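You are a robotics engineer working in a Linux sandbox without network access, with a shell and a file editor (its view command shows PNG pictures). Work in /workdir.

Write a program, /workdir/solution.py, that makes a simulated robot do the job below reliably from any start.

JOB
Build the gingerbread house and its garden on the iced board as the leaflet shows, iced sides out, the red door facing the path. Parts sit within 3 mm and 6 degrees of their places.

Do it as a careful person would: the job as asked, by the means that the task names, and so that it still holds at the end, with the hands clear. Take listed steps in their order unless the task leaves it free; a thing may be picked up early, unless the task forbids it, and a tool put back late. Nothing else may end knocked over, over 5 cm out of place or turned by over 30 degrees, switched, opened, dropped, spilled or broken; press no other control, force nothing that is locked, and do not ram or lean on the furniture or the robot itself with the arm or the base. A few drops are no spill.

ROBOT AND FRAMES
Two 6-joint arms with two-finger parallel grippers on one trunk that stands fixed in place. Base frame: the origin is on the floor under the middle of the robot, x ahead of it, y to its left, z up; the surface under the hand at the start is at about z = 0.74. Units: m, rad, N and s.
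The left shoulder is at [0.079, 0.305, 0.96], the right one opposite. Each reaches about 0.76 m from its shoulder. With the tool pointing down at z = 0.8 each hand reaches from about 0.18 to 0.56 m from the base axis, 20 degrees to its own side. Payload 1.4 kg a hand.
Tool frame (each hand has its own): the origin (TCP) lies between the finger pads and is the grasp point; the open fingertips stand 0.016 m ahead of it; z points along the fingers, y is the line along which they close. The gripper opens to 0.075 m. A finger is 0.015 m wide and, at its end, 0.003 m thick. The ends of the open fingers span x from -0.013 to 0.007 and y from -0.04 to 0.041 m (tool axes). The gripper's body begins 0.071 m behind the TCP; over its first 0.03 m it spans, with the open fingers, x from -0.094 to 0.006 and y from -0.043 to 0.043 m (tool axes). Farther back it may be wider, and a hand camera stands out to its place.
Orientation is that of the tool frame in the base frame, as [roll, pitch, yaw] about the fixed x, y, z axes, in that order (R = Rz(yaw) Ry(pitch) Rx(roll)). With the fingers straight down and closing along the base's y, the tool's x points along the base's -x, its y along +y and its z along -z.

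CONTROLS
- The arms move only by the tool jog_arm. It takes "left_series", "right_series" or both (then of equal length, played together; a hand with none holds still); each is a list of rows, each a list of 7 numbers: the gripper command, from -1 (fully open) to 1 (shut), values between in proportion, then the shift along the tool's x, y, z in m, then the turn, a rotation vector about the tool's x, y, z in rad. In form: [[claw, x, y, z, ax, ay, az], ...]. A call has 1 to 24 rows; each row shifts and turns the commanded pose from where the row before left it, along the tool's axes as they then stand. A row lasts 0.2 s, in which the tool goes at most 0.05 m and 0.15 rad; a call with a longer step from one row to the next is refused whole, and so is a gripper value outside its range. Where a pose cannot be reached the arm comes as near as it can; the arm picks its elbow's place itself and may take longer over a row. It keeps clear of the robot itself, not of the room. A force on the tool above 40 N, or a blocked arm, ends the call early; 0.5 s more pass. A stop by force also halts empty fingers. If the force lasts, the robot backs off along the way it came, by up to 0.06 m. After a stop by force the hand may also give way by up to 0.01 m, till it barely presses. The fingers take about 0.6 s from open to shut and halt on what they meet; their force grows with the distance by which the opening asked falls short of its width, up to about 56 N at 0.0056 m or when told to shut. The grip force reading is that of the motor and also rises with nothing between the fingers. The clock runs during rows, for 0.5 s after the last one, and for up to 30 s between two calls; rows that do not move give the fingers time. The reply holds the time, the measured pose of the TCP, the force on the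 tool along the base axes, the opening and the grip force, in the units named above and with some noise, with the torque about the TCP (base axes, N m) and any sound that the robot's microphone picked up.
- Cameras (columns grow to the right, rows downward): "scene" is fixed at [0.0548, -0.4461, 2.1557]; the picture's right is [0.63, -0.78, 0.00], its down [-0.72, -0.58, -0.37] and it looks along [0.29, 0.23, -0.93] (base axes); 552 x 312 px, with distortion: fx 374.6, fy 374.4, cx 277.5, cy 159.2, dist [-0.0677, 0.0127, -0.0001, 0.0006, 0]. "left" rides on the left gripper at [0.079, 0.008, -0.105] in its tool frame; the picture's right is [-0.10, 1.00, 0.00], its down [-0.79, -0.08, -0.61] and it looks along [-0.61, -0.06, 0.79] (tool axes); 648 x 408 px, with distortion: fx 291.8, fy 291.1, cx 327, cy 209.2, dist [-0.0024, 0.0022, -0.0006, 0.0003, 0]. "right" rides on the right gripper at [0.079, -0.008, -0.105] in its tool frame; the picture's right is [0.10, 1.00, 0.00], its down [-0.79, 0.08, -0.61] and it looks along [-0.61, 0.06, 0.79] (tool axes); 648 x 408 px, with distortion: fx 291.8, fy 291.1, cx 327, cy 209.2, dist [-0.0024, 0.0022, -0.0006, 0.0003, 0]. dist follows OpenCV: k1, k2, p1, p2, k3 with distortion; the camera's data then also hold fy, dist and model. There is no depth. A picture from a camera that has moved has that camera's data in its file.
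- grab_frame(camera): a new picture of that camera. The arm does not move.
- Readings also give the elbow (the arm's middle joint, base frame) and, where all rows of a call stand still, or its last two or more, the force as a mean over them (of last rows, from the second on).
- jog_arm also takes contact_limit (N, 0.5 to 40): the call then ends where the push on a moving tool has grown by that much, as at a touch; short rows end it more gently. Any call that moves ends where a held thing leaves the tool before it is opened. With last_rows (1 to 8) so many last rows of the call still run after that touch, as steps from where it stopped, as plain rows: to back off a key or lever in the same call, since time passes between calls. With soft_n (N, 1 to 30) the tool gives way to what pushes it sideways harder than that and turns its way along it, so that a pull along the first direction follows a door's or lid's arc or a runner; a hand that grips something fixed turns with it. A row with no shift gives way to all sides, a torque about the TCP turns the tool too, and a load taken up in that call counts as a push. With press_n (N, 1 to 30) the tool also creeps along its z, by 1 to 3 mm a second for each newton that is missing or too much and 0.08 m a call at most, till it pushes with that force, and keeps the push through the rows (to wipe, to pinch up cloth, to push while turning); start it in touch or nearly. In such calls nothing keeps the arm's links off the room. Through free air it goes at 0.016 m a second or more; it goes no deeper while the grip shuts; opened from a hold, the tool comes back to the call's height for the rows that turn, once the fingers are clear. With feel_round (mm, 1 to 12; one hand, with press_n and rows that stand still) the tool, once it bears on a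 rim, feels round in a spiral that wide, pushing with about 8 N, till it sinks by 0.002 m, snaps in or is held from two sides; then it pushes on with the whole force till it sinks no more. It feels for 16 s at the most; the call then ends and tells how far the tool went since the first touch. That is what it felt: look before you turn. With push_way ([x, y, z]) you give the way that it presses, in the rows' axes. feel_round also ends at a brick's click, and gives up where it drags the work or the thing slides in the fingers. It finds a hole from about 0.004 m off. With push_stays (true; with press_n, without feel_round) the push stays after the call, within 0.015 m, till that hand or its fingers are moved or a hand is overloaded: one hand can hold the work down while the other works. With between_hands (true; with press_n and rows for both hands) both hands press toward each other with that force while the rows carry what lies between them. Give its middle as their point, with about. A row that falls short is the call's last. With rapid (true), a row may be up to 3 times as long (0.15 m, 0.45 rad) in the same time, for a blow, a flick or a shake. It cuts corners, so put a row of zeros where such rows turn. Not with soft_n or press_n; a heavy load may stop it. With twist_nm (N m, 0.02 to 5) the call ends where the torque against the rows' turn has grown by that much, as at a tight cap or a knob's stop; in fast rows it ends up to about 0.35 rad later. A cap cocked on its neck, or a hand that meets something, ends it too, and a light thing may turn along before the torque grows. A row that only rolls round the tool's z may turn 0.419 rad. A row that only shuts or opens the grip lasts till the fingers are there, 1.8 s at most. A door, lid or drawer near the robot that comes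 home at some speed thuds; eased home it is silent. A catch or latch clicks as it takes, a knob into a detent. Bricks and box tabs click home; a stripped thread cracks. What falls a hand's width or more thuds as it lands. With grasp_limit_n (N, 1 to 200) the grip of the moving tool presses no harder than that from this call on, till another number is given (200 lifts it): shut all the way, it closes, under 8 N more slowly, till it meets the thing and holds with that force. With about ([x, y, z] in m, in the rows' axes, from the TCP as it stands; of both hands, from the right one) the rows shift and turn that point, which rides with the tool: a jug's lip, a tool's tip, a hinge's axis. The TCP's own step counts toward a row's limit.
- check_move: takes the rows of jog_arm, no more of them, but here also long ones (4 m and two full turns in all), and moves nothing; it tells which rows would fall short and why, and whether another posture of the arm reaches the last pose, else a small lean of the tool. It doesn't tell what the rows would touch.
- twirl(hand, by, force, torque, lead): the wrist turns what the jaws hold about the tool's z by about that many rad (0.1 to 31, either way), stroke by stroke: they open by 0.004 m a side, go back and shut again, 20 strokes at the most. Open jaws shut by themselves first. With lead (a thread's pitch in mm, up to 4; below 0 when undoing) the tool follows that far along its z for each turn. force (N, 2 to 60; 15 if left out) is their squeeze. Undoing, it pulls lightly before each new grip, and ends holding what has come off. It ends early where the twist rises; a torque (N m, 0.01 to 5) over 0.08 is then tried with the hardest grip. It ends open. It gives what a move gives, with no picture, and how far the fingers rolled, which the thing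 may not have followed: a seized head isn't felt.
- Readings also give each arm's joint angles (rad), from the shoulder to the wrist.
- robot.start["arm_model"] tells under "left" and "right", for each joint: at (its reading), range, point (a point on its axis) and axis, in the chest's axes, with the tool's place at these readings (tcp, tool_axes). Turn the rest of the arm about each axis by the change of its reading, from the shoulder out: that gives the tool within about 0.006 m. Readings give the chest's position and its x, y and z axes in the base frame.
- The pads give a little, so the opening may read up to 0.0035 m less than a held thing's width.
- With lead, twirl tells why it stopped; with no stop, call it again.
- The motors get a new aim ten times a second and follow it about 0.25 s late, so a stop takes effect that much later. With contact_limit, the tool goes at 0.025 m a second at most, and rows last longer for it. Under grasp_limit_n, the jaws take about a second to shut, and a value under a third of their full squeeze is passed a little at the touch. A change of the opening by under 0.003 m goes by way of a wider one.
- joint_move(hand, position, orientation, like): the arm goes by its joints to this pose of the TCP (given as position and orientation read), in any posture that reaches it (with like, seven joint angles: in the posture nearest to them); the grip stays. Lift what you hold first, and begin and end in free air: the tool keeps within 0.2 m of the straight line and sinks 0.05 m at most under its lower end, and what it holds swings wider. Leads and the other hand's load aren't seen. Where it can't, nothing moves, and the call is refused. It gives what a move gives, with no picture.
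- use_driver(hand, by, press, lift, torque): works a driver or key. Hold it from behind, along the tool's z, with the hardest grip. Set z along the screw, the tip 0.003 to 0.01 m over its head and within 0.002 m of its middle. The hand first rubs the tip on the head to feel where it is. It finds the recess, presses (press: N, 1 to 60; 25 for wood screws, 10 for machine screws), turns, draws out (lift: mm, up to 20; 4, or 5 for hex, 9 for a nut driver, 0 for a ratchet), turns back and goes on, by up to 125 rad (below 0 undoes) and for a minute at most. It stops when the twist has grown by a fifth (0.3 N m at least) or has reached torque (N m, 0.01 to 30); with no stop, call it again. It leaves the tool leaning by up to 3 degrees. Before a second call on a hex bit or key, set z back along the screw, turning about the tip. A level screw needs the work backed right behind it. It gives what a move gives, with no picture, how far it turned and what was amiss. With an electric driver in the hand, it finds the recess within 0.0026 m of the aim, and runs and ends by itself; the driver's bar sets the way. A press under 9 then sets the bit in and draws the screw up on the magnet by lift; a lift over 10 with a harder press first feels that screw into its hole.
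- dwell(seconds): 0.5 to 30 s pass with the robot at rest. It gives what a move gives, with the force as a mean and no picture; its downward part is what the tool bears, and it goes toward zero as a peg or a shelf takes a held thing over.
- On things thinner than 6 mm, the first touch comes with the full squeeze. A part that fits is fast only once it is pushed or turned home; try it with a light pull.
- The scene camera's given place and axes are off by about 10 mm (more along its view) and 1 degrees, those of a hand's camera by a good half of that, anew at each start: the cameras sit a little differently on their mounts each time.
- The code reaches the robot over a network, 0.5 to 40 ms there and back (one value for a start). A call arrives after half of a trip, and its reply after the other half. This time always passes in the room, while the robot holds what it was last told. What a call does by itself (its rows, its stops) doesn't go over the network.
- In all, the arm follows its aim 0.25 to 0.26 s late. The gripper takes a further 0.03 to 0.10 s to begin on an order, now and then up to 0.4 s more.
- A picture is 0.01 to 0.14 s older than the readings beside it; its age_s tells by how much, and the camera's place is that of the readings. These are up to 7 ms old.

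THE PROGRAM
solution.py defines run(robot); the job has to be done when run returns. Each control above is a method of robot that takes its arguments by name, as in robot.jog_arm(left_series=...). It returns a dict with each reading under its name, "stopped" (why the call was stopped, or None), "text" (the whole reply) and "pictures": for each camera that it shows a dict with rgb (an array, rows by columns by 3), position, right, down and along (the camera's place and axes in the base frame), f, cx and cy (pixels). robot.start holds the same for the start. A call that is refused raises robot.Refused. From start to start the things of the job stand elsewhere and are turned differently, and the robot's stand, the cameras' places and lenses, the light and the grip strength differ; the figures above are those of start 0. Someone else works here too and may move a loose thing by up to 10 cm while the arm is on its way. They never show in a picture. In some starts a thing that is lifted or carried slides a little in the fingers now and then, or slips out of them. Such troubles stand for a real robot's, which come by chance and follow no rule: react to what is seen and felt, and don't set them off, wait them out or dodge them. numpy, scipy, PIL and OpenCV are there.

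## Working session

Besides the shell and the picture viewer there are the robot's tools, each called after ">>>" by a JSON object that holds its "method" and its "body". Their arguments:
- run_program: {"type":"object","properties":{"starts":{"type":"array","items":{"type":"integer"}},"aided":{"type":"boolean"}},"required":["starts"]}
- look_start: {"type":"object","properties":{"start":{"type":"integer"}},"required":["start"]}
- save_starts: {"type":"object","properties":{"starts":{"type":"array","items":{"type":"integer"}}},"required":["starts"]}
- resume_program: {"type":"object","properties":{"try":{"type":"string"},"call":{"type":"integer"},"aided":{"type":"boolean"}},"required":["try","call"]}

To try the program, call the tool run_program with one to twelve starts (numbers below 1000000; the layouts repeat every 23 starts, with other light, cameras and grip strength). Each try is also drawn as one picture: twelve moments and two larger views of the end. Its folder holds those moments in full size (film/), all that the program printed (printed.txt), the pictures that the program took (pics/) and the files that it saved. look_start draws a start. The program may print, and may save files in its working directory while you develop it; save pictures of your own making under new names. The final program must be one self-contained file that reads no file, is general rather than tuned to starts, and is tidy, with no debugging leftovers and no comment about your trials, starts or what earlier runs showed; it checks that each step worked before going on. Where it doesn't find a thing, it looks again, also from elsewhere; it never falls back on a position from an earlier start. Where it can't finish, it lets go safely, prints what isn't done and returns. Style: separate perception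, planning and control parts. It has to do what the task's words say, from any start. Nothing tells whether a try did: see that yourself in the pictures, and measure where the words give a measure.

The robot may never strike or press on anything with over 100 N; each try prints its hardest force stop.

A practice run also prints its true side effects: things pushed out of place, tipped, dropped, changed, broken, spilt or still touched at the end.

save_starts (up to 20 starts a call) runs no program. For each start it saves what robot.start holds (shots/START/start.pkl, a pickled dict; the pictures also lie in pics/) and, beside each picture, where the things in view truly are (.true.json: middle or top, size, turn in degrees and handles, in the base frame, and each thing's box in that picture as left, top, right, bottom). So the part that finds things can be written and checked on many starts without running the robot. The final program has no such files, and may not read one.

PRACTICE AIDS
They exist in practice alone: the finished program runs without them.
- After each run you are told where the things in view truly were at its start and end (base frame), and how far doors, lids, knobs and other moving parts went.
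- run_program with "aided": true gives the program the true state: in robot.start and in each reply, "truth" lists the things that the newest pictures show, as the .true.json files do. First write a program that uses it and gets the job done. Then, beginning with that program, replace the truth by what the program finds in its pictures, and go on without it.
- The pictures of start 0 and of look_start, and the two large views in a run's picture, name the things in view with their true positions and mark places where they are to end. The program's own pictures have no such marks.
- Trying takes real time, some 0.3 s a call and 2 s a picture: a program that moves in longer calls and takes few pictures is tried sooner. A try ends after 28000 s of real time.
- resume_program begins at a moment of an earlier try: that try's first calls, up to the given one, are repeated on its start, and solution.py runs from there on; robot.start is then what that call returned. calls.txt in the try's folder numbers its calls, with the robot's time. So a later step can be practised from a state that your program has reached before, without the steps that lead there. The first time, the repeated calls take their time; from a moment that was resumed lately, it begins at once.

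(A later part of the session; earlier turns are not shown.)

```bash
cd /workdir && wc -l src/*.py && cat src/70_motion.py
```

```text
   158 src/10_geometry.py
   216 src/20_shape.py
   340 src/30_kit.py
   603 src/40_vision.py
   198 src/50_arm.py
   236 src/55_world.py
   346 src/60_plan.py
   162 src/62_paths.py
   150 src/70_motion.py
   586 src/80_task.py
  2995 total


# ============================================================================
# Control: moving soft arms with friction in their joints
# ============================================================================

FRICTION = np.array([0.005, 0.014, 0.009, 0.0095, 0.008, 0.007])  # lag of each joint, rad
HOLDING = 1.6  # the least squeeze, in N, at which the fingers count as holding something
STRAIN = 0.055  # a tool that lags by this much pushes with some 10 N


def in_rows(start, goals):
    """Poses that lead through the goals in steps short enough for a row."""
    poses = [start]
    for goal in goals:
        step = offset(poses[-1], goal)
        poses += list(between(poses[-1], goal, int(max(norm(step[:3]) / 0.045, norm(step[3:]) / 0.14)) + 1))
    return poses[1:]


class Drive:
    """Moves one arm. Joints lag their command by their friction, which it makes up for."""

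    def __init__(self, robot, world, arm):
        self.robot, self.world, self.arm = robot, world, arm
        self.command = arm.read_pose(arm.joints)
        self.grip = float(1 - 2 * min(arm.opening / FULL_OPENING, 1))
        self.droop = np.zeros(6)

    def send(self, postures, grip=None):
        """Command the postures, one a row, and then a row in which only the grip may change."""
        grip = self.grip if grip is None else grip
        poses = in_rows(self.command, self.arm.read_pose(postures))
        poses.append(poses[-1])
        while poses:
            poses = self.play(poses[:24], grip) + poses[24:]

    def play(self, poses, grip):
        """One call; returns the poses that remain if a merely light hold has ended it early."""
        rows = [[self.grip] + offset(a, b).tolist() for a, b in zip([self.command] + poses, poses)]
        rows[-1][0] = self.grip = grip
        reply = self.robot.jog_arm(**{self.arm.name + "_series": rows})
        for arm in self.world.arms:
            arm.take_reading(reply)
        self.command, cut_short = poses[-1], "out of reach" in reply["text"]
        if reply["stopped"] or cut_short:
            self.regain()
        if any(arm.held and arm.squeeze < HOLDING for arm in self.world.arms):
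            raise Stuck("a piece has slipped out of the fingers")
        if cut_short:
            raise Stuck("the %s arm cannot get there" % self.arm.name)
        if not reply["stopped"]:
            return []
        if "held thing" not in reply["stopped"]:
            raise Stuck("the %s arm was stopped: %s" % (self.arm.name, reply["stopped"]))
        nearest = np.argmin([norm(offset(self.command, pose) * np.repeat((1, 0.2), 3)) for pose in poses])
        return in_rows(self.command, poses[nearest:])

    def regain(self):
        """Set the command anew to where the arm is, after a call that may have left it elsewhere."""
        arm = self.arm
        self.command = arm.read_pose(arm.joints)
        with contextlib.suppress(self.robot.Refused):
            arm.take_reading(self.robot.joint_move(
                hand=arm.name, position=self.command[:3, 3].tolist(), like=arm.angles,
                orientation=Rotation.from_matrix(self.command[:3, :3]).as_euler("xyz").tolist()))

    def lag(self):
        return self.arm.read_joints(self.command) - self.arm.joints - self.droop

    def learn(self, change):
        """After a free move, what lag is not friction is droop; a stretched arm lags for other reasons."""
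        moved = (np.abs(change) > 0.012) & (self.arm.joints[2] > 0.7)
        self.droop += 0.25 * moved * np.clip(self.lag() - FRICTION * np.sign(change), -0.012, 0.012)

    def leg(self, a, b, obstacles):
        """Postures for the rows from a to b: slow near things, and towards both ends."""
        line = joint_line(a, b, 0.02)
        done = np.abs(line - a).max(axis=1)
        pace = np.minimum(np.interp(self.arm.boxes(line).gap(obstacles), (0.005, 0.035), (0.025, 0.09)),
                          0.025 + 0.7 * np.minimum(done, done[-1] - done))
        rows = np.r_[0, np.cumsum(2 * np.diff(done) / (pace[1:] + pace[:-1]))]
        shares = np.interp(np.linspace(0, rows[-1], int(rows[-1]) + 2)[1:], rows, np.linspace(0, 1, len(line)))
        return a + np.outer(shares, b - a) + self.droop + FRICTION * np.clip((b - a) / 0.003, -1, 1)

    def travel(self, path):
        """Go through postures in the free air."""
        obstacles = self.world.around(self.arm)
        legs = [(a, b) for a, b in zip([self.arm.joints] + path, path) if np.abs(b - a).max() > 0.002]
        if legs:
            self.send(np.concatenate([self.leg(a, b, obstacles) for a, b in legs]))
            self.learn(legs[-1][1] - legs[-1][0])

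    def glide(self, *goals, pace=0.012, free=True, load=0.0):
        """Move the true tool straight through poses nearby, by the pace in each row."""
        arm, poses, ways = self.arm, [self.arm.tool.pose], []
        for goal in goals:
            step = offset(poses[-1], goal)
            count = int(max(norm(step[:3]), 0.2 * norm(step[3:])) / pace) + 1
            poses += list(between(poses[-1], goal, count))
            ways += [count] * count
        changes = arm.solve(np.array(poses))
        ways = np.clip(np.diff(changes, axis=0) * np.array(ways)[:, None] / 0.0015, -1, 1)
        backlash = arm.flaws.values[12:] * np.abs(ways) * (np.sign(ways) - arm.slack_side)
        before, rest = arm.joints, arm.joints + self.droop + load
        self.send(rest + np.r_[0.8 * FRICTION * ways[:1], changes[1:] - changes[0] + backlash + FRICTION * ways])
        if free and len(goals) == 1:
            self.learn(arm.joints - before)

    def settle(self, goal, spots, tolerance, tries=4):
        """Glide until spots on the tool are where the goal puts them; returns by how much they miss."""
        for _ in range(tries):
            if misfit(self.arm.tool.pose, goal, spots) < tolerance:
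                break
            self.glide(goal)
        return misfit(self.arm.tool.pose, goal, spots)

    def draw_back(self):
        self.glide(self.arm.tool.pose @ shift(z=-STAND_OFF), pace=0.008, free=False)

    def jaws(self, width):
        """The jaws shake the joints loose, so the arm is first relieved of what it still lags."""
        self.send([self.arm.joints + 0.5 * self.droop], float(np.clip(1 - 2 * width / FULL_OPENING, -1, 1)))

    def prepare(self, width):
        """The jaws step by whole millimetres from where they stand, so they start from shut."""
        self.jaws(0.0)
        self.jaws(width)

    def pinch(self, width):
        """Biscuits shatter under the full squeeze: ask for just a little less than the width."""
        self.jaws((width / MM // 2 * 2 + 0.4) * MM)
        return self.arm.squeeze > HOLDING

    def push(self, goal, stride):
        """Glide in strides against a load that the joints give way to; returns the share of the way made."""
        arm, start = self.arm, self.arm.tool.pose
        move, done = offset(start, goal), 0.0
        length = norm(move[:3])
        for _ in range(int(length / stride) + 10):
            if done > length - 0.002 or norm(offset(arm.read_pose(arm.joints), self.command)[:3]) > STRAIN:
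                break
            self.press_on(start @ nudge(move * min((done + stride) / length, 1)))
            done = offset(start, arm.tool.pose)[:3] @ move[:3] / length
        return done / length

    def press_on(self, goal):
        """Glide on, keeping up the force that the joints already bear beyond their friction."""
        lag = self.lag()
        self.glide(goal, pace=0.004, free=False, load=lag - np.clip(lag, -FRICTION, FRICTION))
```

```bash
cd /workdir && sed -n 1,420p src/80_task.py
```

```text
# ============================================================================
# The task
# ============================================================================

PADS = np.array([(0, 0, 0.012), (0.007, 0, -0.02), (-0.03, 0, -0.02)])
NUDGED = np.array([0.002, 0.002, 0, 0, 0, 0.01])
SHOVED = np.array([0.012, 0.012, 0, 0, 0, 0.12])
HOOK = np.array([0.02, 0, 0.052])
SHIFTED = 0.008  # a thing that is found this far off calls for a new plan
SETBACK = 2.5    # and so does a step that turns out this much costlier
PROBES = [0.0004 * np.sqrt(max(k - 2, 0)) * np.array([np.cos(2.4 * k), np.sin(2.4 * k)]) for k in range(18)]


class Seating:
    """How a held piece stands to the pose in which it is to be let go; in the axes of the support."""

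    def __init__(self, arm, place, pose):
        self.arm, self.piece, self.place, self.pose = arm, arm.held, place, pose
        self.planned = pose @ inverse(arm.held.local)
        self.cameras = [arm]

    def tool(self, height, aside=0.0):
        """The tool pose for this height along the way in; a round piece keeps the roll it has."""
        roll = offset(self.pose, self.planned @ self.piece.local)[3] if self.piece.name == "stick" else 0.0
        return (self.place.support.pose @ shifts(self.place.way * height + aside)
                @ self.pose @ turn(x=roll) @ inverse(self.piece.local))

    def misses(self):
        joints = JOINTS[self.piece.name]
        return apply(inverse(self.place.support.pose) @ self.piece.pose, joints) - apply(self.pose, joints)

    def height(self):
        return (self.misses() @ self.place.way).mean()

    def sideways(self):
        return self.misses().mean(axis=0) - self.place.way * self.height()

    def is_tipped(self):
        """Whether a fence has one end of its tenon in the slot and the other on the rim."""
        heights = self.misses() @ self.place.way
        return self.piece.name == "fence" and heights.min() < 0.006 and np.ptp(heights) > 0.004


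class Builder:
    def __init__(self, robot):
        self.start = robot.start
        self.world = World(robot.start)
        self.eyes = Eyes(robot, self.world)
        self.planner = Planner(self.world)
        self.drives = {arm: Drive(robot, self.world, arm) for arm in self.world.arms}
        self.poor_posts = []
        self.attempts = collections.Counter()
        self.origins = {rack: np.eye(4) for rack in self.world.racks}  # where it stood, in its own frame

    # Getting about

    def go(self, arm, *postures):
        """Take the arm to the first of these postures that it has a way to; the other one makes way if it must."""
        world, other = self.world, self.world.other(arm)
        in_the_way = arm.boxes(postures[0]).gap(other.boxes(), 0.07) < 0.07 and not other.held
        path = None if in_the_way else find_path(world, arm, postures[0])
        if path is None:
            self.drives[other].travel(find_path(world, other, REST) or [])
            paths = (find_path(world, arm, posture, gap) for gap in (0.003, 0.001) for posture in postures)
            path = next(filter(None, paths), None)
        if path is None:
            raise Stuck("no free way for the %s arm" % arm.name)
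        self.drives[arm].travel(path)

    def tour(self, spot, distance, arms=None):
        """Yield one view of a spot after another, each from somewhere else."""
        world = self.world
        for arm in arms or sorted(world.arms, key=lambda arm: -arm.side * spot[1]):
            for posture in overviews(world, arm, spot, distance) if arm.held is None else ():
                with contextlib.suppress(Stuck):
                    self.go(arm, posture)
                    if arm.opening < 0.06:
                        self.drives[arm].jaws(FULL_OPENING)
                    yield self.eyes.view(arm)

    # Finding things

    def survey(self):
        """Find the board, the racks and the leaflet, and learn how the arms err."""
        world, eyes = self.world, self.eyes
        overhead = View(self.start["pictures"]["scene"], world.overhead, [])
        for body in [world.board] + world.racks + [world.leaflet]:
            eyes.find(overhead, body)
        for arm in world.arms:
            eyes.calibrate(arm, arm.sight)
        for arm in world.arms[::-1]:
            self.locate(world.board, [arm])
            for rack in world.racks:
                if rack in world.unknown or rack.pose[1, 3] * arm.side > 0:
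                    self.locate(rack)
            self.go(arm, REST)
        if world.leaflet in world.unknown:
            eyes.find(eyes.view(), world.leaflet)

    def locate(self, body, arms=None):
        """Measure the board or a rack with a hand's camera; if it is not there, search for it."""
        world, eyes, members = self.world, self.eyes, self.world.on(body)
        if body not in world.unknown:
            for view in itertools.islice(self.tour(body.middle, 0.3, arms), 2):
                if eyes.match([view], members, members, ROUGH, 0.6, 80) or eyes.find(view, body):
                    return
        for arm in world.arms:
            self.go(arm, REST)
        spots = [(0.5, y, TABLE_Z) for y in (0, 0.33, -0.33)]
        if eyes.find(eyes.view(), body):
            spots.insert(0, body.middle)
        for spot in spots:
            for view in itertools.islice(self.tour(np.array(spot), 0.33), 2):
                if eyes.find(view, body):
                    return
        raise Stuck("the %s is nowhere to be seen" % body.name)

    def relocate(self, rack):
        """Measure a rack that has been moved."""
        self.world.belief.loosen(rack, SHOVED)
        for piece in self.world.on(rack)[1:]:
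            self.world.rattle(piece)
        self.locate(rack)

    def search(self, piece):
        """Find a piece that has fallen or been moved."""
        world, eyes = self.world, self.eyes
        below = np.r_[piece.middle[:2], TABLE_Z]
        for spot in [below] + [np.array((0.45, y, TABLE_Z)) for y in (0, 0.33, -0.33)]:
            for view in itertools.islice(self.tour(spot, 0.28), 3):
                standing_ = [body for body in world.things() if body is not world.leaflet]
                eyes.match([view], standing_, standing_, NORMAL)
                if eyes.find_stray([view], piece):
                    return
        raise Stuck("the %s is nowhere to be seen" % piece.name)

    def sees(self, arm, body, stages, share=0.5):
        """Measure a thing that is to be handled, along with what it stands on and what else stands there."""
        world, support = self.world, body.parent or body
        members = world.on(support)
        if support in world.racks:
            world.belief.loosen(support, NUDGED)
        return self.eyes.match([self.eyes.view(arm)], members, members, stages, share)

    def watch(self, arm, others, tools):
        """Post the free hand where it sees the arm's piece at the last of these tool poses."""
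        world, piece, watcher = self.world, arm.held, self.world.other(arm)
        keep_out = Boxes.join([arm.boxes()] + [arm.boxes(arm.solve(tool)) for tool in tools])
        spots = np.array([*JOINTS[piece.name]] + [HOOK] * (piece.name == "cane"))
        with arm.supposed(arm.solve(tools[-1])):
            postures = viewpoint(world, watcher, piece, others, spots, keep_out,
                                 0.1 * sharpness(world, arm, piece, others), self.poor_posts)
        for posture in postures[:8]:
            path = find_path(world, watcher, posture)
            if path is not None:
                self.drives[watcher].travel(path)
                if watcher.opening < 0.06:
                    self.drives[watcher].jaws(FULL_OPENING)
                return [arm, watcher]
        return [arm]

    def track(self, piece, cameras, others, stages):
        return self.eyes.track([self.eyes.view(arm) for arm in cameras], piece, others, stages)

    def confirm(self, piece, cameras, others):
        """Make sure how a piece sits in the fingers after it was carried."""
        if not self.track(piece, cameras, others, NORMAL):
            raise Stuck("the %s cannot be made out in the fingers" % piece.name)

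    # Taking and passing

    def close_in(self, arm, body, grasp, look):
        """From the stand-off, bring the open fingers round a thing."""
        drive = self.drives[arm]
        if not look(NORMAL):
            raise Stuck("the %s hand does not see the %s" % (arm.name, body.name))
        drive.settle(body.pose @ grasp.poses @ shift(z=-STAND_OFF), PADS, 0.002, 2)
        drive.glide(body.pose @ grasp.poses @ shift(z=-0.003))
        if not look(FINE) or drive.settle(body.pose @ grasp.poses, PADS, 0.0012, 5) > 0.004:
            drive.draw_back()
            raise Stuck("the %s hand does not get round the %s" % (arm.name, body.name))

    def reach_for(self, arm, body, grasp):
        """Bring the open fingers round a thing where it stands; returns False if it is found to have moved."""
        world, drive, support = self.world, self.drives[arm], body.parent or body
        planned = body.pose @ grasp.poses
        self.go(arm, look_out(world, arm, planned @ shift(z=-STAND_OFF), support))
        drive.prepare(grasp.openings)
        if body in world.pieces:
            world.rattle(body)
        if not self.sees(arm, body, NORMAL, 0.58) and support in world.racks:
            self.relocate(support)
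            drive.prepare(grasp.openings)
        if misfit(planned, body.pose @ grasp.poses, PADS) > SHIFTED:
            return False
        self.go(arm, arm.solve(body.pose @ grasp.poses @ shift(z=-STAND_OFF)))
        self.close_in(arm, body, grasp, lambda stages: self.sees(arm, body, stages))
        return True

    def grip(self, arm, piece, grasp):
        """Close the fingers, which centres the piece between them."""
        drive = self.drives[arm]
        if not drive.pinch(grasp.widths):
            drive.jaws(grasp.openings)
            self.world.jostle(piece, IN_HAND, arm.tool.pose)
            drive.draw_back()
            raise Stuck("the %s hand missed the %s" % (arm.name, piece.name))
        aside = offset(grasp.poses, inverse(piece.pose) @ arm.tool.pose) * (1, 0, 1, 0, 1, 0)
        piece.parent, piece.local = arm.tool, inverse(grasp.poses @ nudge(aside))
        arm.held, arm.width = piece, float(grasp.widths)
        self.world.jostle(piece, IN_HAND, arm.tool.pose)

    def let_go(self, arm):
        drive, arm.held = self.drives[arm], None
        drive.jaws(opening_to_leave(self.world, arm))
        drive.draw_back()

    def set_down(self, arm):
        """Leave a piece on the table, for want of a better place."""
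        self.go(arm, *resting_spots(self.world, arm), arm.joints)
        arm.held.attach(None)
        self.let_go(arm)

    def take(self, arm, piece, grasp):
        """Draw a piece out of where it stands; if it sticks, leave it there for another try."""
        world, drive, way_out = self.world, self.drives[arm], self.planner.way_out(piece)
        if not self.reach_for(arm, piece, grasp):
            return
        support, world.stands[piece], gripped = piece.parent, piece.pose, arm.tool.pose
        self.grip(arm, piece, grasp)
        if drive.push(shifts(way_out * 0.015 / norm(way_out)) @ gripped, 0.007) < 0.7:
            drive.glide(gripped, pace=0.004, free=False)
            piece.attach(support)
            piece.put(world.stands[piece])
            self.let_go(arm)
            raise Stuck("the %s sticks" % piece.name)
        lifted = shifts(way_out) @ gripped
        drive.glide(lifted, pace=0.006, free=False)
        drive.settle(lifted, PADS, 0.006, 2)

    def hand_over(self, giver, grasp):
        piece, taker = giver.held, self.world.other(giver)
        fingers = taker.fingers + giver.fingers
        postures = self.planner.meeting(giver, grasp)
        if not postures:
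            raise Stuck("the hands cannot meet")
        self.go(giver, postures[0])
        planned = present_grasp(giver)
        self.confirm(piece, self.watch(giver, giver.fingers, [giver.tool.pose])[-1:], fingers)

        def still_fits():
            return (self.planner.passing_cost(giver, present_grasp(giver), grasp)
                    < self.planner.passing_cost(giver, planned, grasp) + SETBACK)

        def look(stages):
            return (self.track(piece, [taker, giver], fingers, stages) or stages is FINE) and still_fits()

        if not still_fits():
            return
        self.drives[taker].prepare(grasp.openings)
        self.go(taker, taker.solve(piece.pose @ grasp.poses @ shift(z=-STAND_OFF - 0.01)))
        self.close_in(taker, piece, grasp, look)
        self.grip(taker, piece, grasp)
        self.let_go(giver)

    # Sliding the racks

    def shove(self, rack, goal):
        """Slide a rack over the table with open fingers, and note where it belongs."""
        world, (cost, arm, hold) = self.world, self.planner.shove(rack, goal)
        self.attempts[rack] += 1
        if not np.isfinite(cost):
            raise Stuck("no way to slide the %s" % rack.name)
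        move = offset(rack.pose, goal)
        if not self.reach_for(arm, rack, hold):
            return
        drive, start = self.drives[arm], rack.pose
        touch = until_touch(start @ hold.poses, arm.opening, np.sign(move[1]) * start[:3, 1],
                            Boxes.join([body.boxes() for body in world.on(rack)]))
        drive.glide(touch, pace=0.004)
        rack.move(move * drive.push(start @ nudge(move) @ inverse(start) @ touch, 0.012))
        drive.glide(rack.pose @ hold.poses, pace=0.004, free=False)
        drive.draw_back()
        self.relocate(rack)
        self.origins[rack] = inverse(rack.pose) @ start @ self.origins[rack]

    def draw_near(self, pieces):
        """Draw a rack nearer if none of these pieces is within easy reach; tell whether it was tried."""
        rack = pieces[0].parent
        if rack in self.world.racks and self.attempts[rack] < 3 and min(map(self.planner.reach_cost, pieces)) > 1.5:
            goal = self.planner.nearer_pose(rack)
            if goal is not None:
                self.shove(rack, goal)
                return True
        return False

    def displaced(self, rack):
        move = offset(np.eye(4), self.origins[rack])
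        return norm(move[:3]) > 0.025 or norm(move[3:]) > 15 * DEG

    # Putting in place

    def post_watch(self, seating, *heights):
        tools = [seating.tool(0) @ shift(z=-STAND_OFF)] + [seating.tool(height) for height in heights]
        seating.cameras = self.watch(seating.arm, self.world.on(seating.place.support), tools)

    def measure(self, seating):
        if seating.place.kind in HOUSE:
            self.world.sway()
        self.track(seating.piece, seating.cameras, self.world.on(seating.place.support), FINE)
        self.note("seen", seating.misses())

    def insert(self, arm, place):
        """Put the held piece in its place, unless it turns out to sit too badly in the fingers."""
        world, drive = self.world, self.drives[arm]
        costs, poses = self.planner.leaves(arm, arm.held, place, present_grasp(arm), GRACE)
        seating = Seating(arm, place, poses[0])

        def still_fits():
            return self.planner.leaves(arm, arm.held, place, present_grasp(arm), GRACE)[0][0] <= costs[0] + SETBACK

        hovers = np.array([seating.tool(place.depth + gap) for gap in (0.04, 0.03, 0.02, 0.012)])
        if misfit(arm.tool.pose, hovers[-1], PADS) > 0.03:
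            hovers = arm.solve(hovers)
            merits = np.minimum(margin(hovers), 0.05) + np.minimum(arm.boxes(hovers).gap(world.obstacles()), 0.005)
            self.go(arm, *hovers[np.argsort(-merits, kind="stable")])
        self.post_watch(seating, 0, place.mouth)
        self.confirm(arm.held, seating.cameras, world.on(place.support))
        if not still_fits():
            return
        drive.glide(seating.tool(seating.height()), seating.tool(place.mouth + HOVER + 0.002), pace=0.006)
        self.measure(seating)
        if self.lower(seating, still_fits):
            self.centre(seating)
            return self.release(seating)
        self.back_out(seating, place.depth + 2 * HOVER - seating.height())
        if still_fits():
            raise Stuck("the %s does not go in" % place.name)

    def lower(self, seating, still_fits):
        """Try the piece lightly, again and again, until it sinks in; tell whether it did."""
        place, drive = seating.place, self.drives[seating.arm]
        aside, blocks = np.zeros(3), 0
        while blocks < len(PROBES) and still_fits():
            level = seating.height()
            probe = (PROBES[blocks] + (0, self.world.swayed(place))) @ [np.cross((0, 1, 0), place.way), (0, 1, 0)]
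            aim = max(min(level, place.mouth + 0.004) - 0.011, 0.0 if place.drop else -0.003)
            drive.glide(seating.tool(level, aside + probe), seating.tool(aim, aside + probe), pace=0.004, free=False)
            self.note("peck", seating.misses())
            if seating.height() < 0.003 or seating.height() > aim + 0.0045 and blocks % 2:
                self.measure(seating)
            if seating.is_tipped():
                self.ease_in(seating)
            if seating.height() < 0.0016 + 0.0001 * blocks + 0.2 * place.drop:
                return True
            if seating.height() > aim + 0.0045:
                blocks += 1
                aside = np.clip(aside - 0.5 * (seating.sideways() - probe), -0.003, 0.003)
                self.back_out(seating, HOVER)
            else:
                aside = 0 * aside
        return not place.lean and seating.height() < 0.0035

    def ease_in(self, seating):
        """Slide a tipped piece towards its lower end, so that the other one drops in when it is let go."""
        piece, place, along = seating.piece, seating.place, seating.piece.pose[:3, 0]
        self.drives[seating.arm].glide(shifts(-0.003 * np.sign(along[2]) * along) @ seating.arm.tool.pose,
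                                       pace=0.002, free=False)
        piece.put(place.support.pose @ place.pose)

    def back_out(self, seating, by):
        way = seating.place.support.pose[:3, :3] @ seating.place.way
        self.drives[seating.arm].glide(shifts(0.004 * way) @ seating.arm.tool.pose,
                                       seating.tool(seating.height() + by), pace=0.007)

    def centre(self, seating):
        """Shift a piece that has room to all sides to the middle of its place."""
        drive = self.drives[seating.arm]
        for step in range(5 if seating.place.loose else 0):
            if norm(seating.sideways()) < 0.001:
                break
            if step:
                drive.press_on(seating.tool(seating.height()))
            else:
                drive.glide(seating.tool(0), pace=0.003, free=False)
            self.measure(seating)

    def release(self, seating):
        piece, place = seating.piece, seating.place.upright
        sunk = -place.way * (place.drop + seating.height()) * bool(place.drop)
        piece.attach(place.support)
        piece.local, place.piece = shifts(sunk) @ piece.local, piece
        self.world.jostle(piece, 2 * SEATED)
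        self.let_go(seating.arm)
        if place.support is self.world.board:
            self.check(place, seating.cameras)

    def stand_up(self, place):
        """Push a leaning gable upright with the fingertips, so that it drops into its slot."""
        piece, (cost, arm, hold, goal) = place.piece, self.planner.prod(place)
        if np.isfinite(cost) and self.reach_for(arm, piece, hold):
            drive = self.drives[arm]
            drive.glide(goal, pace=0.003, free=False)
            drive.settle(goal, PADS[:1], 0.0015, 2)
            drive.draw_back()
            piece.local = place.pose
            self.world.jostle(piece, 2 * SEATED + TIPPED)
            self.inspect()

    def adjust(self, place):
        """Set a piece true that is down in its place, without lifting it."""
        world, piece = self.world, place.piece
        arm, grasps = min(((arm, self.planner.takes(arm, piece, np.zeros(3), GRACE)) for arm in world.arms),
                          key=lambda choice: choice[1].costs.min())
        grasp = grasps[grasps.costs.argmin()]
        if grasp.costs < 12 and self.reach_for(arm, piece, grasp):
            self.grip(arm, piece, grasp)
            poses, held = place.poses(), inverse(place.support.pose) @ piece.pose
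```

```bash
cd /workdir && sed -n 420,600p src/80_task.py
```

```text
            poses, held = place.poses(), inverse(place.support.pose) @ piece.pose
            seating = Seating(arm, place, poses[np.abs(poses - held).sum(axis=(1, 2)).argmin()])
            try:
                self.post_watch(seating, 0)
                self.measure(seating)
                self.drives[arm].glide(seating.tool(0), pace=0.003, free=False)
                self.measure(seating)
                self.centre(seating)
            finally:
                self.release(seating)

    def note(self, word, misses):
        pass

    # Checking

    def is_crooked(self, place):
        return (place.piece is not None and self.attempts[place] < 3
                and not place.holds(place.piece, 0.0024 if place.loose else 0.003))

    def check(self, place, cameras):
        """Look at a piece that was just let go, and at everything if something seems amiss."""
        shares = self.eyes.review([self.eyes.view(arm) for arm in cameras])
        self.note("placed", place.miss(place.piece)[None])
        if place.piece not in shares or min(shares.values()) < 0.4 or any(map(self.is_crooked, self.world.places)):
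            self.inspect()

    def inspect(self):
        """Look the work over from both sides, and free each place whose piece is not in it."""
        world, best = self.world, {}
        for arm in world.arms:
            for view in itertools.islice(self.tour(world.board.middle + (0, 0, 0.04), 0.24, [arm]), 1):
                for piece, share in self.eyes.review([view]).items():
                    best[piece] = max(best.get(piece, 0), share)
            self.go(arm, REST)
        for piece, share in best.items():
            if share < 0.35:
                world.lose(piece)
            else:
                world.claim(piece)

    # The order of things

    def free_pieces(self, place):
        """The pieces that could fill a place; strays come first."""
        world = self.world
        placed = [other.piece for other in world.places]
        free = [piece for piece in world.pieces if piece.name == place.kind and piece not in placed]
        return [piece for piece in free if piece.parent not in world.racks] or free

    def plan(self, place):
        """The cheapest route for a piece to this place, from where things are now."""
        world, planner = self.world, self.planner
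        for arm in world.arms:
            if arm.held:
                return planner.route(arm.held, place, [(arm, present_grasp(arm))])
        return min((planner.route(piece, place, planner.first_holds(piece)) for piece in self.free_pieces(place)),
                   key=lambda route: route.cost)

    def advance(self, place):
        """Do the next thing that brings a piece nearer to this place."""
        if not self.held() and self.draw_near(self.free_pieces(place)):
            return
        route = self.route = self.plan(place)
        if not np.isfinite(route.cost):
            raise Stuck("no way to bring the %s to its place" % place.name)
        arm, grasp = route.holds[0]
        try:
            if arm.held is None:
                self.take(arm, route.piece, grasp)
            elif len(route.holds) > 1:
                grasp = route.holds[1][1]
                self.hand_over(arm, grasp)
            else:
                self.insert(arm, route.place)
        except Stuck:
            self.planner.shun(route.piece, grasp)
            raise

    def recover(self):
        """After a mishap, settle which hand holds what; the free one is to watch from elsewhere."""
        world = self.world
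        for arm in world.arms:
            if np.abs(self.drives[arm].lag()).max() > 0.05:
                self.drives[arm].regain()
            piece, other = arm.held, world.other(arm)
            if piece and arm.squeeze < HOLDING:
                arm.held = None
                if other.held is piece:
                    piece.attach(other.tool)
                else:
                    world.lose(piece)
        for arm in world.arms:
            if arm.held and arm.held.parent is not arm.tool:
                self.let_go(arm)
            elif arm.held:
                self.poor_posts.append(world.other(arm).camera.pose[:3, 3])

    def held(self):
        return next((arm.held for arm in self.world.arms if arm.held), None)

    def next_place(self):
        """The first place, in the leaflet's order, that there is work to do for."""
        held = self.held()
        return next((place for place in self.world.places if (
            place.piece is None and place.kind == held.name if held else
            place.piece is None or self.is_crooked(place))), None)

    def step(self, place):
        """Do the next thing for a place; with none left, look whether all is well."""
        world = self.world
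        missing = [body for body in [world.board] + world.racks + world.pieces if body in world.unknown]
        if missing:
            (self.search if missing[0] in world.pieces else self.locate)(missing[0])
        elif place is None:
            self.inspect()
            return self.next_place() is None
        elif place.piece is None:
            self.advance(place)
        else:
            self.attempts[place] += 1
            (self.stand_up if place.props(place.piece) else self.adjust)(place)
        return False

    def build(self):
        mishaps = collections.Counter()
        with contextlib.suppress(Stuck):
            self.survey()
        for _ in range(150):
            place = self.next_place()
            try:
                if self.step(place):
                    return
            except Stuck as mishap:
                print("Trying again: %s." % mishap)
                mishaps[place] += 1
                with contextlib.suppress(Stuck):
                    self.recover()
                if mishaps[place] > 7:
                    return

    def tidy_up(self):
        """Put back what is still in a hand and the racks that were drawn near, and take both hands clear."""
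        for _ in range(8):
            with contextlib.suppress(Stuck):
                self.recover()
                if self.held():
                    self.advance(self.world.homes[self.held()])
                for rack in self.world.racks:
                    if not self.held() and self.displaced(rack):
                        self.shove(rack, rack.pose @ self.origins[rack])
        for arm in self.world.arms:
            with contextlib.suppress(Stuck):
                if arm.held:
                    self.set_down(arm)
                self.go(arm, REST)

    def undone(self):
        return [place.name for place in self.world.places if place.piece is None or not place.holds(place.piece)]


def run(robot):
    builder = Builder(robot)
    builder.build()
    builder.tidy_up()
    undone = builder.undone()
    print("Not done: %s." % ", ".join(undone) if undone else "The house and its garden are built.")
```

```bash
cd /workdir && cat src/60_plan.py
```

```text
# ============================================================================
# Planning: grasps, handovers, paths and points of view
# ============================================================================

STAND_OFF = 0.045     # a grasp is approached from this far back along the fingers
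SPARE = 0.014         # by this much the fingers open wider than what they take
LEEWAY = 0.007        # and by this much when they let go
LIFT = 0.025          # a piece is drawn this far out of its rack
MEETING_POINTS = [(0.36, 0, 0.93), (0.3, 0, 0.96), (0.4, 0, 1.0), (0.35, 0.1, 0.97), (0.35, -0.1, 0.97)]
GRACE = 0.002         # a plan keeps this much room in reserve for the grasp to turn out differently
HOVER = 0.006         # the gap over its place at which a piece is lined up


class Grasps:
    """Tool poses in a piece's frame, with the widths gripped and a cost for each."""

    def __init__(self, poses, widths, costs):
        self.poses, self.widths, self.costs = map(np.asarray, (poses, widths, costs))
        self.openings = np.minimum(self.widths + SPARE, FULL_OPENING)

    def __getitem__(self, index):
        return Grasps(self.poses[index], self.widths[index], self.costs[index])

    def __len__(self):
        return len(self.costs)

    def plus(self, costs):
        return Grasps(self.poses, self.widths, self.costs + costs)

    def likeness(self, pose):
        apart = (self.poses - pose)[:, :3, 1:] / (1, 0.4, 0.02)
        return np.exp(-np.sum(apart ** 2, axis=(1, 2)))

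    def best(self, count):
        """The cheapest ones, thinned out so that they differ."""
        rank, chosen = self.costs.copy(), []
        while len(chosen) < count and np.isfinite(rank).any():
            chosen.append(rank.argmin())
            rank += self.likeness(self.poses[chosen[-1]])
            rank[chosen[-1]] = np.inf
        return self[np.array(chosen, int)]


def present_grasp(arm):
    return Grasps([inverse(arm.held.local)], [arm.width], [0.0])


def both_ways(tip, closing, along, width, cost):
    """The two tool poses that put the fingertips at a point, given in millimetres."""
    return [(frame((tip - 14.5 * along) * MM, np.c_[np.cross(y, along), y, along]), width * MM, cost)
            for y in (closing, -closing)]


def pinches(shape, slack):
    """Grasps on a biscuit's two faces, from every side; best within some slack of its middle."""
    mask = np.zeros((500, 500), np.uint8)
    cv2.fillPoly(mask, [np.rint(loop + 250).astype(np.int32) for loop in shape.loops], 1)
    z, x = np.argwhere(mask).mean(axis=0) - 250
    middle, grasps = np.array([x, 0, z]), []

    def inside(points):
        return mask[tuple(np.rint(points[..., [2, 0]].T + 250).astype(int))]

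    for angle, aside in itertools.product(np.arange(0, 360, 15) * DEG, range(-63, 64, 7)):
        along = np.array([np.sin(angle), 0, -np.cos(angle)])
        side = np.cross((0, 1, 0), along)
        line = middle + aside * side + np.outer(np.arange(-90, 90), along)
        hits = inside(line)
        for depth in (9.5, 15, 22, 30) if hits.any() else ():
            tip = line[hits.argmax()] + depth * along
            pad = tip + np.array([a * side - b * along for a in range(-6, 7, 2) for b in range(1, 20, 2)])
            cover, after_slide = inside(pad).mean(), inside(pad + (0, 0, 15)).mean()
            if cover > 0.35 and inside(tip - 2 * along):
                cost = (5 * (1 - cover) ** 2 + 4 * (1 - after_slide) ** 4
                        + norm((tip - 8 * along - middle) / (slack, 60, 60)) ** 2)
                grasps += both_ways(tip, np.array([0.0, 1, 0]), along, THICK, cost)
    return grasps


def clasps(centre, closing, depth, cost):
    """Grasps across a cane at one spot, from all round the level line of closing."""
    ways = [rot(angle * DEG * np.array(closing)) @ (0, 0, 1) for angle in range(0, 360, 15)]
    return [grasp for along in ways for grasp in both_ways(centre + depth * along, np.array(closing), along, 7.7, cost)]


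def nips():
    """Grasps across the stick, with the leading corner of the fingertips a little past its axis."""
    return [(turn(x=roll * DEG) @ at(x, 0, past, yaw) @ turn(y=-tilt * DEG) @ at(-7 * np.sign(tilt) - 1.5, 0, -14.5),
             10.8 * MM, (x / 36) ** 2 + 2.5 / past + (tilt / 90) ** 2)
            for x, roll, yaw, tilt, past in itertools.product(
                (-30, -15, 0, 15, 30), range(0, 360, 15), (0, 180), range(-45, 76, 15), (4, 6.5))]


def grasp_set(kind):
    """Biscuits are taken only by their faces; across their edges they break."""
    shape, grasps = SHAPES[kind], []
    if kind == "cane":
        for z, angle in itertools.product((12, 26, 40), np.arange(0, 180, 22.5) * DEG):
            grasps += clasps((0, 0, z), (np.sin(angle), np.cos(angle), 0.0), 9, 1.3)
        grasps += clasps((6, 0, 58), (0.0, 1.0, 0.0), 12, 0.2)
    grasps = grasps or (nips() if kind == "stick" else pinches(shape, 15 if kind == "fence" else 60))
    grasps = Grasps(*zip(*grasps))
    return grasps[hand_boxes(grasps.poses, grasps.openings).gap(shape.boxes) > 0.0015]


def edge_pushes():
    """Tool poses, in a rack's frame, with both fingertips before its near side."""
    return Grasps(*zip(*[
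        push for y, pitch in itertools.product((-88, -94), np.array((15, 22, 30)) * DEG) for push in both_ways(
            np.array([0, y, -9.0]), np.array([1.0, 0, 0]), np.array([0, np.sin(pitch), -np.cos(pitch)]), 46, 1 - pitch)]))


def until_touch(tool, opening, way, boxes):
    """The tool pose, shifted along a way, at which the fingers come up against these boxes."""
    tools = shifts(np.outer(np.arange(0, 0.03, 0.0005), way)) @ tool
    clear = finger_boxes(tools, opening).gap(boxes) > 0
    return tools[np.argmax(clear[:-1] & ~clear[1:])]


def prods(shape, way):
    """Tool poses, in a gable's frame, with the fingertips before the face that is to be pushed this way."""
    choices = []
    for yaw, pitch in itertools.product(range(-45, 46, 15), np.array((35, 50, 65)) * DEG):
        axes = rot((0, 0, yaw * DEG))
        along = axes @ (way * np.sin(pitch) - (0, 0, np.cos(pitch)))
        choices += [(shifts(-HOVER * way) @ until_touch(pose, SPARE, way, shape.boxes), width, cost)
                    for pose, width, cost in both_ways((0, 0, 68) - 25 * way, axes[:, 0], along, 0, (yaw / 45) ** 2)]
    choices = Grasps(*zip(*choices))
    return choices[hand_boxes(choices.poses, SPARE).gap(shape.boxes) > 0.8 * HOVER]


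def penalty(value, least, ample):
    """A cost that is small for an ample value, and grows without bound towards the least."""
    return np.where(value > least, ((ample - least) / np.maximum(value - least, 1e-9)) ** 1.5 / 4, np.inf)


def posture_cost(arm, tools, grace=0.0):
    return penalty(margin(arm.solve(tools)) + 10 * grace, 0.0, 0.2)


def station_cost(arm, piece, grasps, spare, rise, obstacles, grace=0.0):
    """The cost of taking or leaving a piece at a pose, by each grasp."""
    tools = piece @ grasps.poses
    above = rise * (1 + 0.025 / max(norm(rise), 0.001))
    stops = np.stack([tools, tools @ shift(z=-STAND_OFF), shifts(rise) @ tools, tools, shifts(above) @ tools])
    costs = posture_cost(arm, stops[:3], grace).max(axis=0)
    able = np.flatnonzero(costs < 20)
    costs[costs >= 20] = np.inf
    if len(able):
        openings = np.minimum(np.add.outer((spare, spare, 0, 0, 0), grasps.widths[able]), FULL_OPENING)
        gaps = arm.boxes(arm.solve(stops[:, able]), openings, load=False).gap(obstacles, 0.015)
        costs[able] += penalty(gaps.min(axis=0) + grace, 0.0, 0.006)
    return costs


def meeting_cost(first, second, grace=0.0):
    """For each pair of grasps, the cost of two hands holding one piece by them."""
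    def room(tools, openings):
        return Boxes.join([hand_boxes(tools, openings), WAKE.boxes.at(tools)])

    costs = np.empty((len(first), len(second)))
    for i, (pose, opening) in enumerate(zip(first.poses, first.openings)):
        gaps = room(inverse(pose) @ second.poses, second.openings).gap(room(np.eye(4), opening), 0.025)
        costs[i] = penalty(gaps + grace, 0.003, 0.016)
    return costs


class Route:
    """How a piece gets to its place: the hands in turn, each with its grasp."""

    def __init__(self, piece, place, cost=np.inf, holds=()):
        self.piece, self.place, self.cost, self.holds = piece, place, cost, holds


class Planner:
    HANDOVER = 4.0
    LEANING = 60.0
    STOPOVER = 3.0

    def __init__(self, world):
        self.world = world
        self.grasps = {kind: grasp_set(kind) for kind in SHAPES}

    def shun(self, piece, grasp):
        """Make grasps like one that failed less likely to be chosen."""
        grasps = self.grasps[piece.name]
        self.grasps[piece.name] = grasps.plus(2 * grasps.likeness(grasp.poses))

    def way_out(self, piece):
        """The shift that frees a piece from where it is."""
        for place in self.world.places:
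            if piece.name == place.kind and norm(place.miss(piece)) < 0.015:
                return self.world.board.pose[:3, :3] @ place.way * max(place.depth + HOVER, LIFT)
        return np.array([0, 0, LIFT])

    def takes(self, arm, piece, rise, grace=0.0):
        """The piece's grasps, with the cost of taking it from where it is."""
        grasps, obstacles = self.grasps[piece.name], self.world.obstacles([piece])
        return grasps.plus(station_cost(arm, piece.pose, grasps, SPARE, rise, obstacles, grace))

    def leaves(self, arm, piece, place, grasps, grace=0.0):
        """For each grasp, the cost of putting a piece in its place, and the pose it then has."""
        support, obstacles = place.support.pose, self.world.obstacles([piece])
        rise = support[:3, :3] @ place.way * (place.depth + HOVER)
        poses = place.poses()
        costs = np.array([station_cost(arm, support @ pose, grasps, LEEWAY, rise, obstacles, grace)
                          for pose in poses])
        return costs.min(axis=0) + self.LEANING * place.lean, poses[costs.argmin(axis=0)]

    def meeting_poses(self, piece, middle):
        """Poses of the piece in the free air before the board."""
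        return shifts(middle) @ TURNINGS @ shifts(-piece.shape.middle)

    def handover_costs(self, piece, giver, given, taken):
        """For each pair of grasps, the cost of passing the piece from one to the other."""
        poses = self.meeting_poses(piece, (0.36, 0, 0.93))[:, None]
        giving = posture_cost(giver, poses @ given.poses).astype(np.float32)
        taking = posture_cost(self.world.other(giver), poses @ taken.poses).astype(np.float32)
        postures = np.array([(column[:, None] + taking).min(axis=0) for column in giving.T])
        return self.HANDOVER + postures + meeting_cost(given, taken)

    def passing_cost(self, giver, given, grasp):
        """The cost of the other hand's coming to this grasp, with the giver standing as it does."""
        tools = giver.tool.pose @ inverse(given.poses[0]) @ grasp.poses @ np.array([np.eye(4), shift(z=-STAND_OFF)])
        return (meeting_cost(given, grasp[None], GRACE)[0, 0]
                + posture_cost(self.world.other(giver), tools, GRACE).max())

    def first_holds(self, piece):
        return [(arm, self.takes(arm, piece, self.way_out(piece))) for arm in self.world.arms]

    def route(self, piece, place, starts):
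        """The cheapest route from any of the first holds, given as arms with their grasps.

        A cane may first be stood in a hole turned another way, and be taken up again from there."""
        world, grasps, places = self.world, self.grasps[piece.name], place.ways_in()
        routes = [self.direct(piece, way, starts) for way in places]
        if place.support is world.board and place.kind == "cane" and routes[0].cost > self.STOPOVER:
            routes += [self.stopover(piece, place, starts, hole.turned(yaw * DEG)) for hole in world.places
                       if hole.kind == "cane" and hole.piece is None for yaw in (-50, -90, -130)]
        for count, way, (arm, first) in itertools.product((1, 2), places, starts):
            least = min(*(route.cost for route in routes), 200) - count * (self.HANDOVER + 1) - first.costs.min()
            if least > 0:
                last = grasps.plus(self.leaves(world.other(arm) if count == 1 else arm, piece, way, grasps)[0])
                if last.costs.min() < least:
                    stages = [first.best(60)] + [grasps.best(120)] * (count - 1) + [last.best(60)]
                    routes.append(self.relay(piece, way, arm, stages))
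        return min(routes, key=lambda route: route.cost)

    def direct(self, piece, place, starts):
        """The cheapest route in one hand."""
        routes = [Route(piece, place)]
        for arm, first in starts:
            first = first[np.isfinite(first.costs)]
            if len(first):
                costs = first.costs + self.leaves(arm, piece, place, first, GRACE if arm.held else 0.0)[0]
                routes.append(Route(piece, place, costs.min(), [(arm, first[costs.argmin()])]))
        return min(routes, key=lambda route: route.cost)

    def stopover(self, piece, place, starts, stop):
        """The route to a stop on the way, at the cost of going on from there too."""
        route = self.direct(piece, stop, starts)
        with piece.supposed(place.support.pose @ route.place.pose):
            route.cost += self.STOPOVER + self.direct(piece, place, self.first_holds(piece)).cost
        return route

    def relay(self, piece, place, arm, stages):
        """The cheapest chain of grasps, one from each stage, with the hands taking turns."""
        if not all(map(len, stages)):
            return Route(piece, place)
        costs, chains = stages[0].costs, [[(arm, grasp)] for grasp in stages[0]]
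        for given, taken in zip(stages, stages[1:]):
            totals = costs[:, None] + self.handover_costs(piece, arm, given, taken) + taken.costs
            arm, costs = self.world.other(arm), totals.min(axis=0)
            chains = [chains[i] + [(arm, grasp)] for i, grasp in zip(totals.argmin(axis=0), taken)]
        return Route(piece, place, costs.min(), chains[costs.argmin()])

    def meeting(self, giver, grasp):
        """The giver's postures for passing its piece on to this grasp, best first."""
        piece, taker = giver.held, self.world.other(giver)
        poses = np.concatenate([self.meeting_poses(piece, middle) for middle in MEETING_POINTS])
        giving, taking = poses @ inverse(piece.local), poses @ grasp.poses
        back = shift(z=-STAND_OFF)
        stops = [(giver, giving), (giver, giving @ back), (taker, taking), (taker, taking @ back)]
        costs = sum(posture_cost(arm, tools) for arm, tools in stops)
        costs += 0.1 * sum(np.abs(arm.solve(tools) - REST).sum(axis=1) for arm, tools in stops[::2])
        obstacles, choices = self.world.obstacles(), []
        for index in np.argsort(costs)[:40]:
            if np.isfinite(costs[index]):
                gives, takes = giver.solve(giving[index]), taker.solve(taking[index])
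                room = min(arm.boxes(arm.solve(tools[index])).gap(obstacles) for arm, tools in stops)
                apart = min(giver.link_boxes(gives).gap(taker.boxes(takes)),
                            taker.link_boxes(takes).gap(giver.boxes(gives)))
                choices.append((costs[index] + penalty(min(room, apart), 0.015, 0.03), index))
        return [giver.solve(giving[index]) for cost, index in sorted(choices) if np.isfinite(cost)]

    def prod(self, place):
        """The hand and the tool pose, in its frame, that push a leaning gable upright; and where the tool ends."""
        world, piece, way = self.world, place.piece, place.pose[1, :3]
        holds, obstacles = prods(piece.shape, way), world.obstacles([piece])
        upright = place.support.pose @ place.pose @ shifts(HOVER * way)
        costs = np.array([holds.costs + sum(station_cost(arm, pose, holds, SPARE, np.zeros(3), obstacles)
                                            for pose in (piece.pose, upright)) for arm in world.arms])
        hand, index = np.unravel_index(costs.argmin(), costs.shape)
        return costs.min(), world.arms[hand], holds[index], upright @ holds.poses[index]

    def reach_cost(self, piece):
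        return min(grasps.costs.min() for _, grasps in self.first_holds(piece))

    def nearer_pose(self, rack):
        """Where a rack is best drawn to for its pieces to be within reach; None if it had better stay."""
        world = self.world
        others = Boxes.join([body.boxes() for body in world.things() if not body.rides_on(rack)])

        def cost(pose):
            with rack.supposed(pose):
                return sum(min(self.reach_cost(piece), 8) for piece in world.on(rack)[1:])

        best, least, room = None, cost(rack.pose) - 0.5, rack.boxes().gap(others, 0.025)
        for distance, aside in itertools.product((0.03, 0.05, 0.07, 0.09, 0.11), (-0.35, 0, 0.35)):
            pose = rack.pose @ shift(aside * distance, -distance)
            if rack.shape.boxes.at(pose).gap(others) >= room and cost(pose) + 12 * distance < least:
                best, least = pose, cost(pose) + 12 * distance
        return best

    def shove(self, rack, goal):
        """The hand and the tool pose, in the rack's frame, that slide it to a goal.

        It is pushed by its near side, and drawn by open fingers low round one of its biscuits."""
        world, move = self.world, offset(rack.pose, goal)[:3]
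        options = [(edge_pushes(), [])] if move[1] > 0 else []
        for piece in world.on(rack)[1:] if move[1] < 0 else ():
            grasps = self.grasps[piece.name]
            poses = piece.local @ grasps.poses
            tips = poses[:, :3] @ (0, 0, 0.0145, 1)
            costs = tips[:, 2] / 0.02 + np.abs(np.cross(tips, move)[:, 2]) / norm(move) / 0.02
            options += [(Grasps(poses, grasps.widths, costs), [piece])] * bool(piece.shape.loops)
        choices = []
        for arm, (holds, between_fingers) in itertools.product(world.arms, options):
            for pose in (rack.pose, goal):
                with rack.supposed(pose):
                    holds = holds.plus(station_cost(arm, pose, holds, SPARE, np.zeros(3),
                                                    world.obstacles(between_fingers)))
            choices.append((holds.costs.min(), arm, holds[holds.costs.argmin()]))
        return min(choices, key=lambda choice: choice[0], default=(np.inf, None, None))
```

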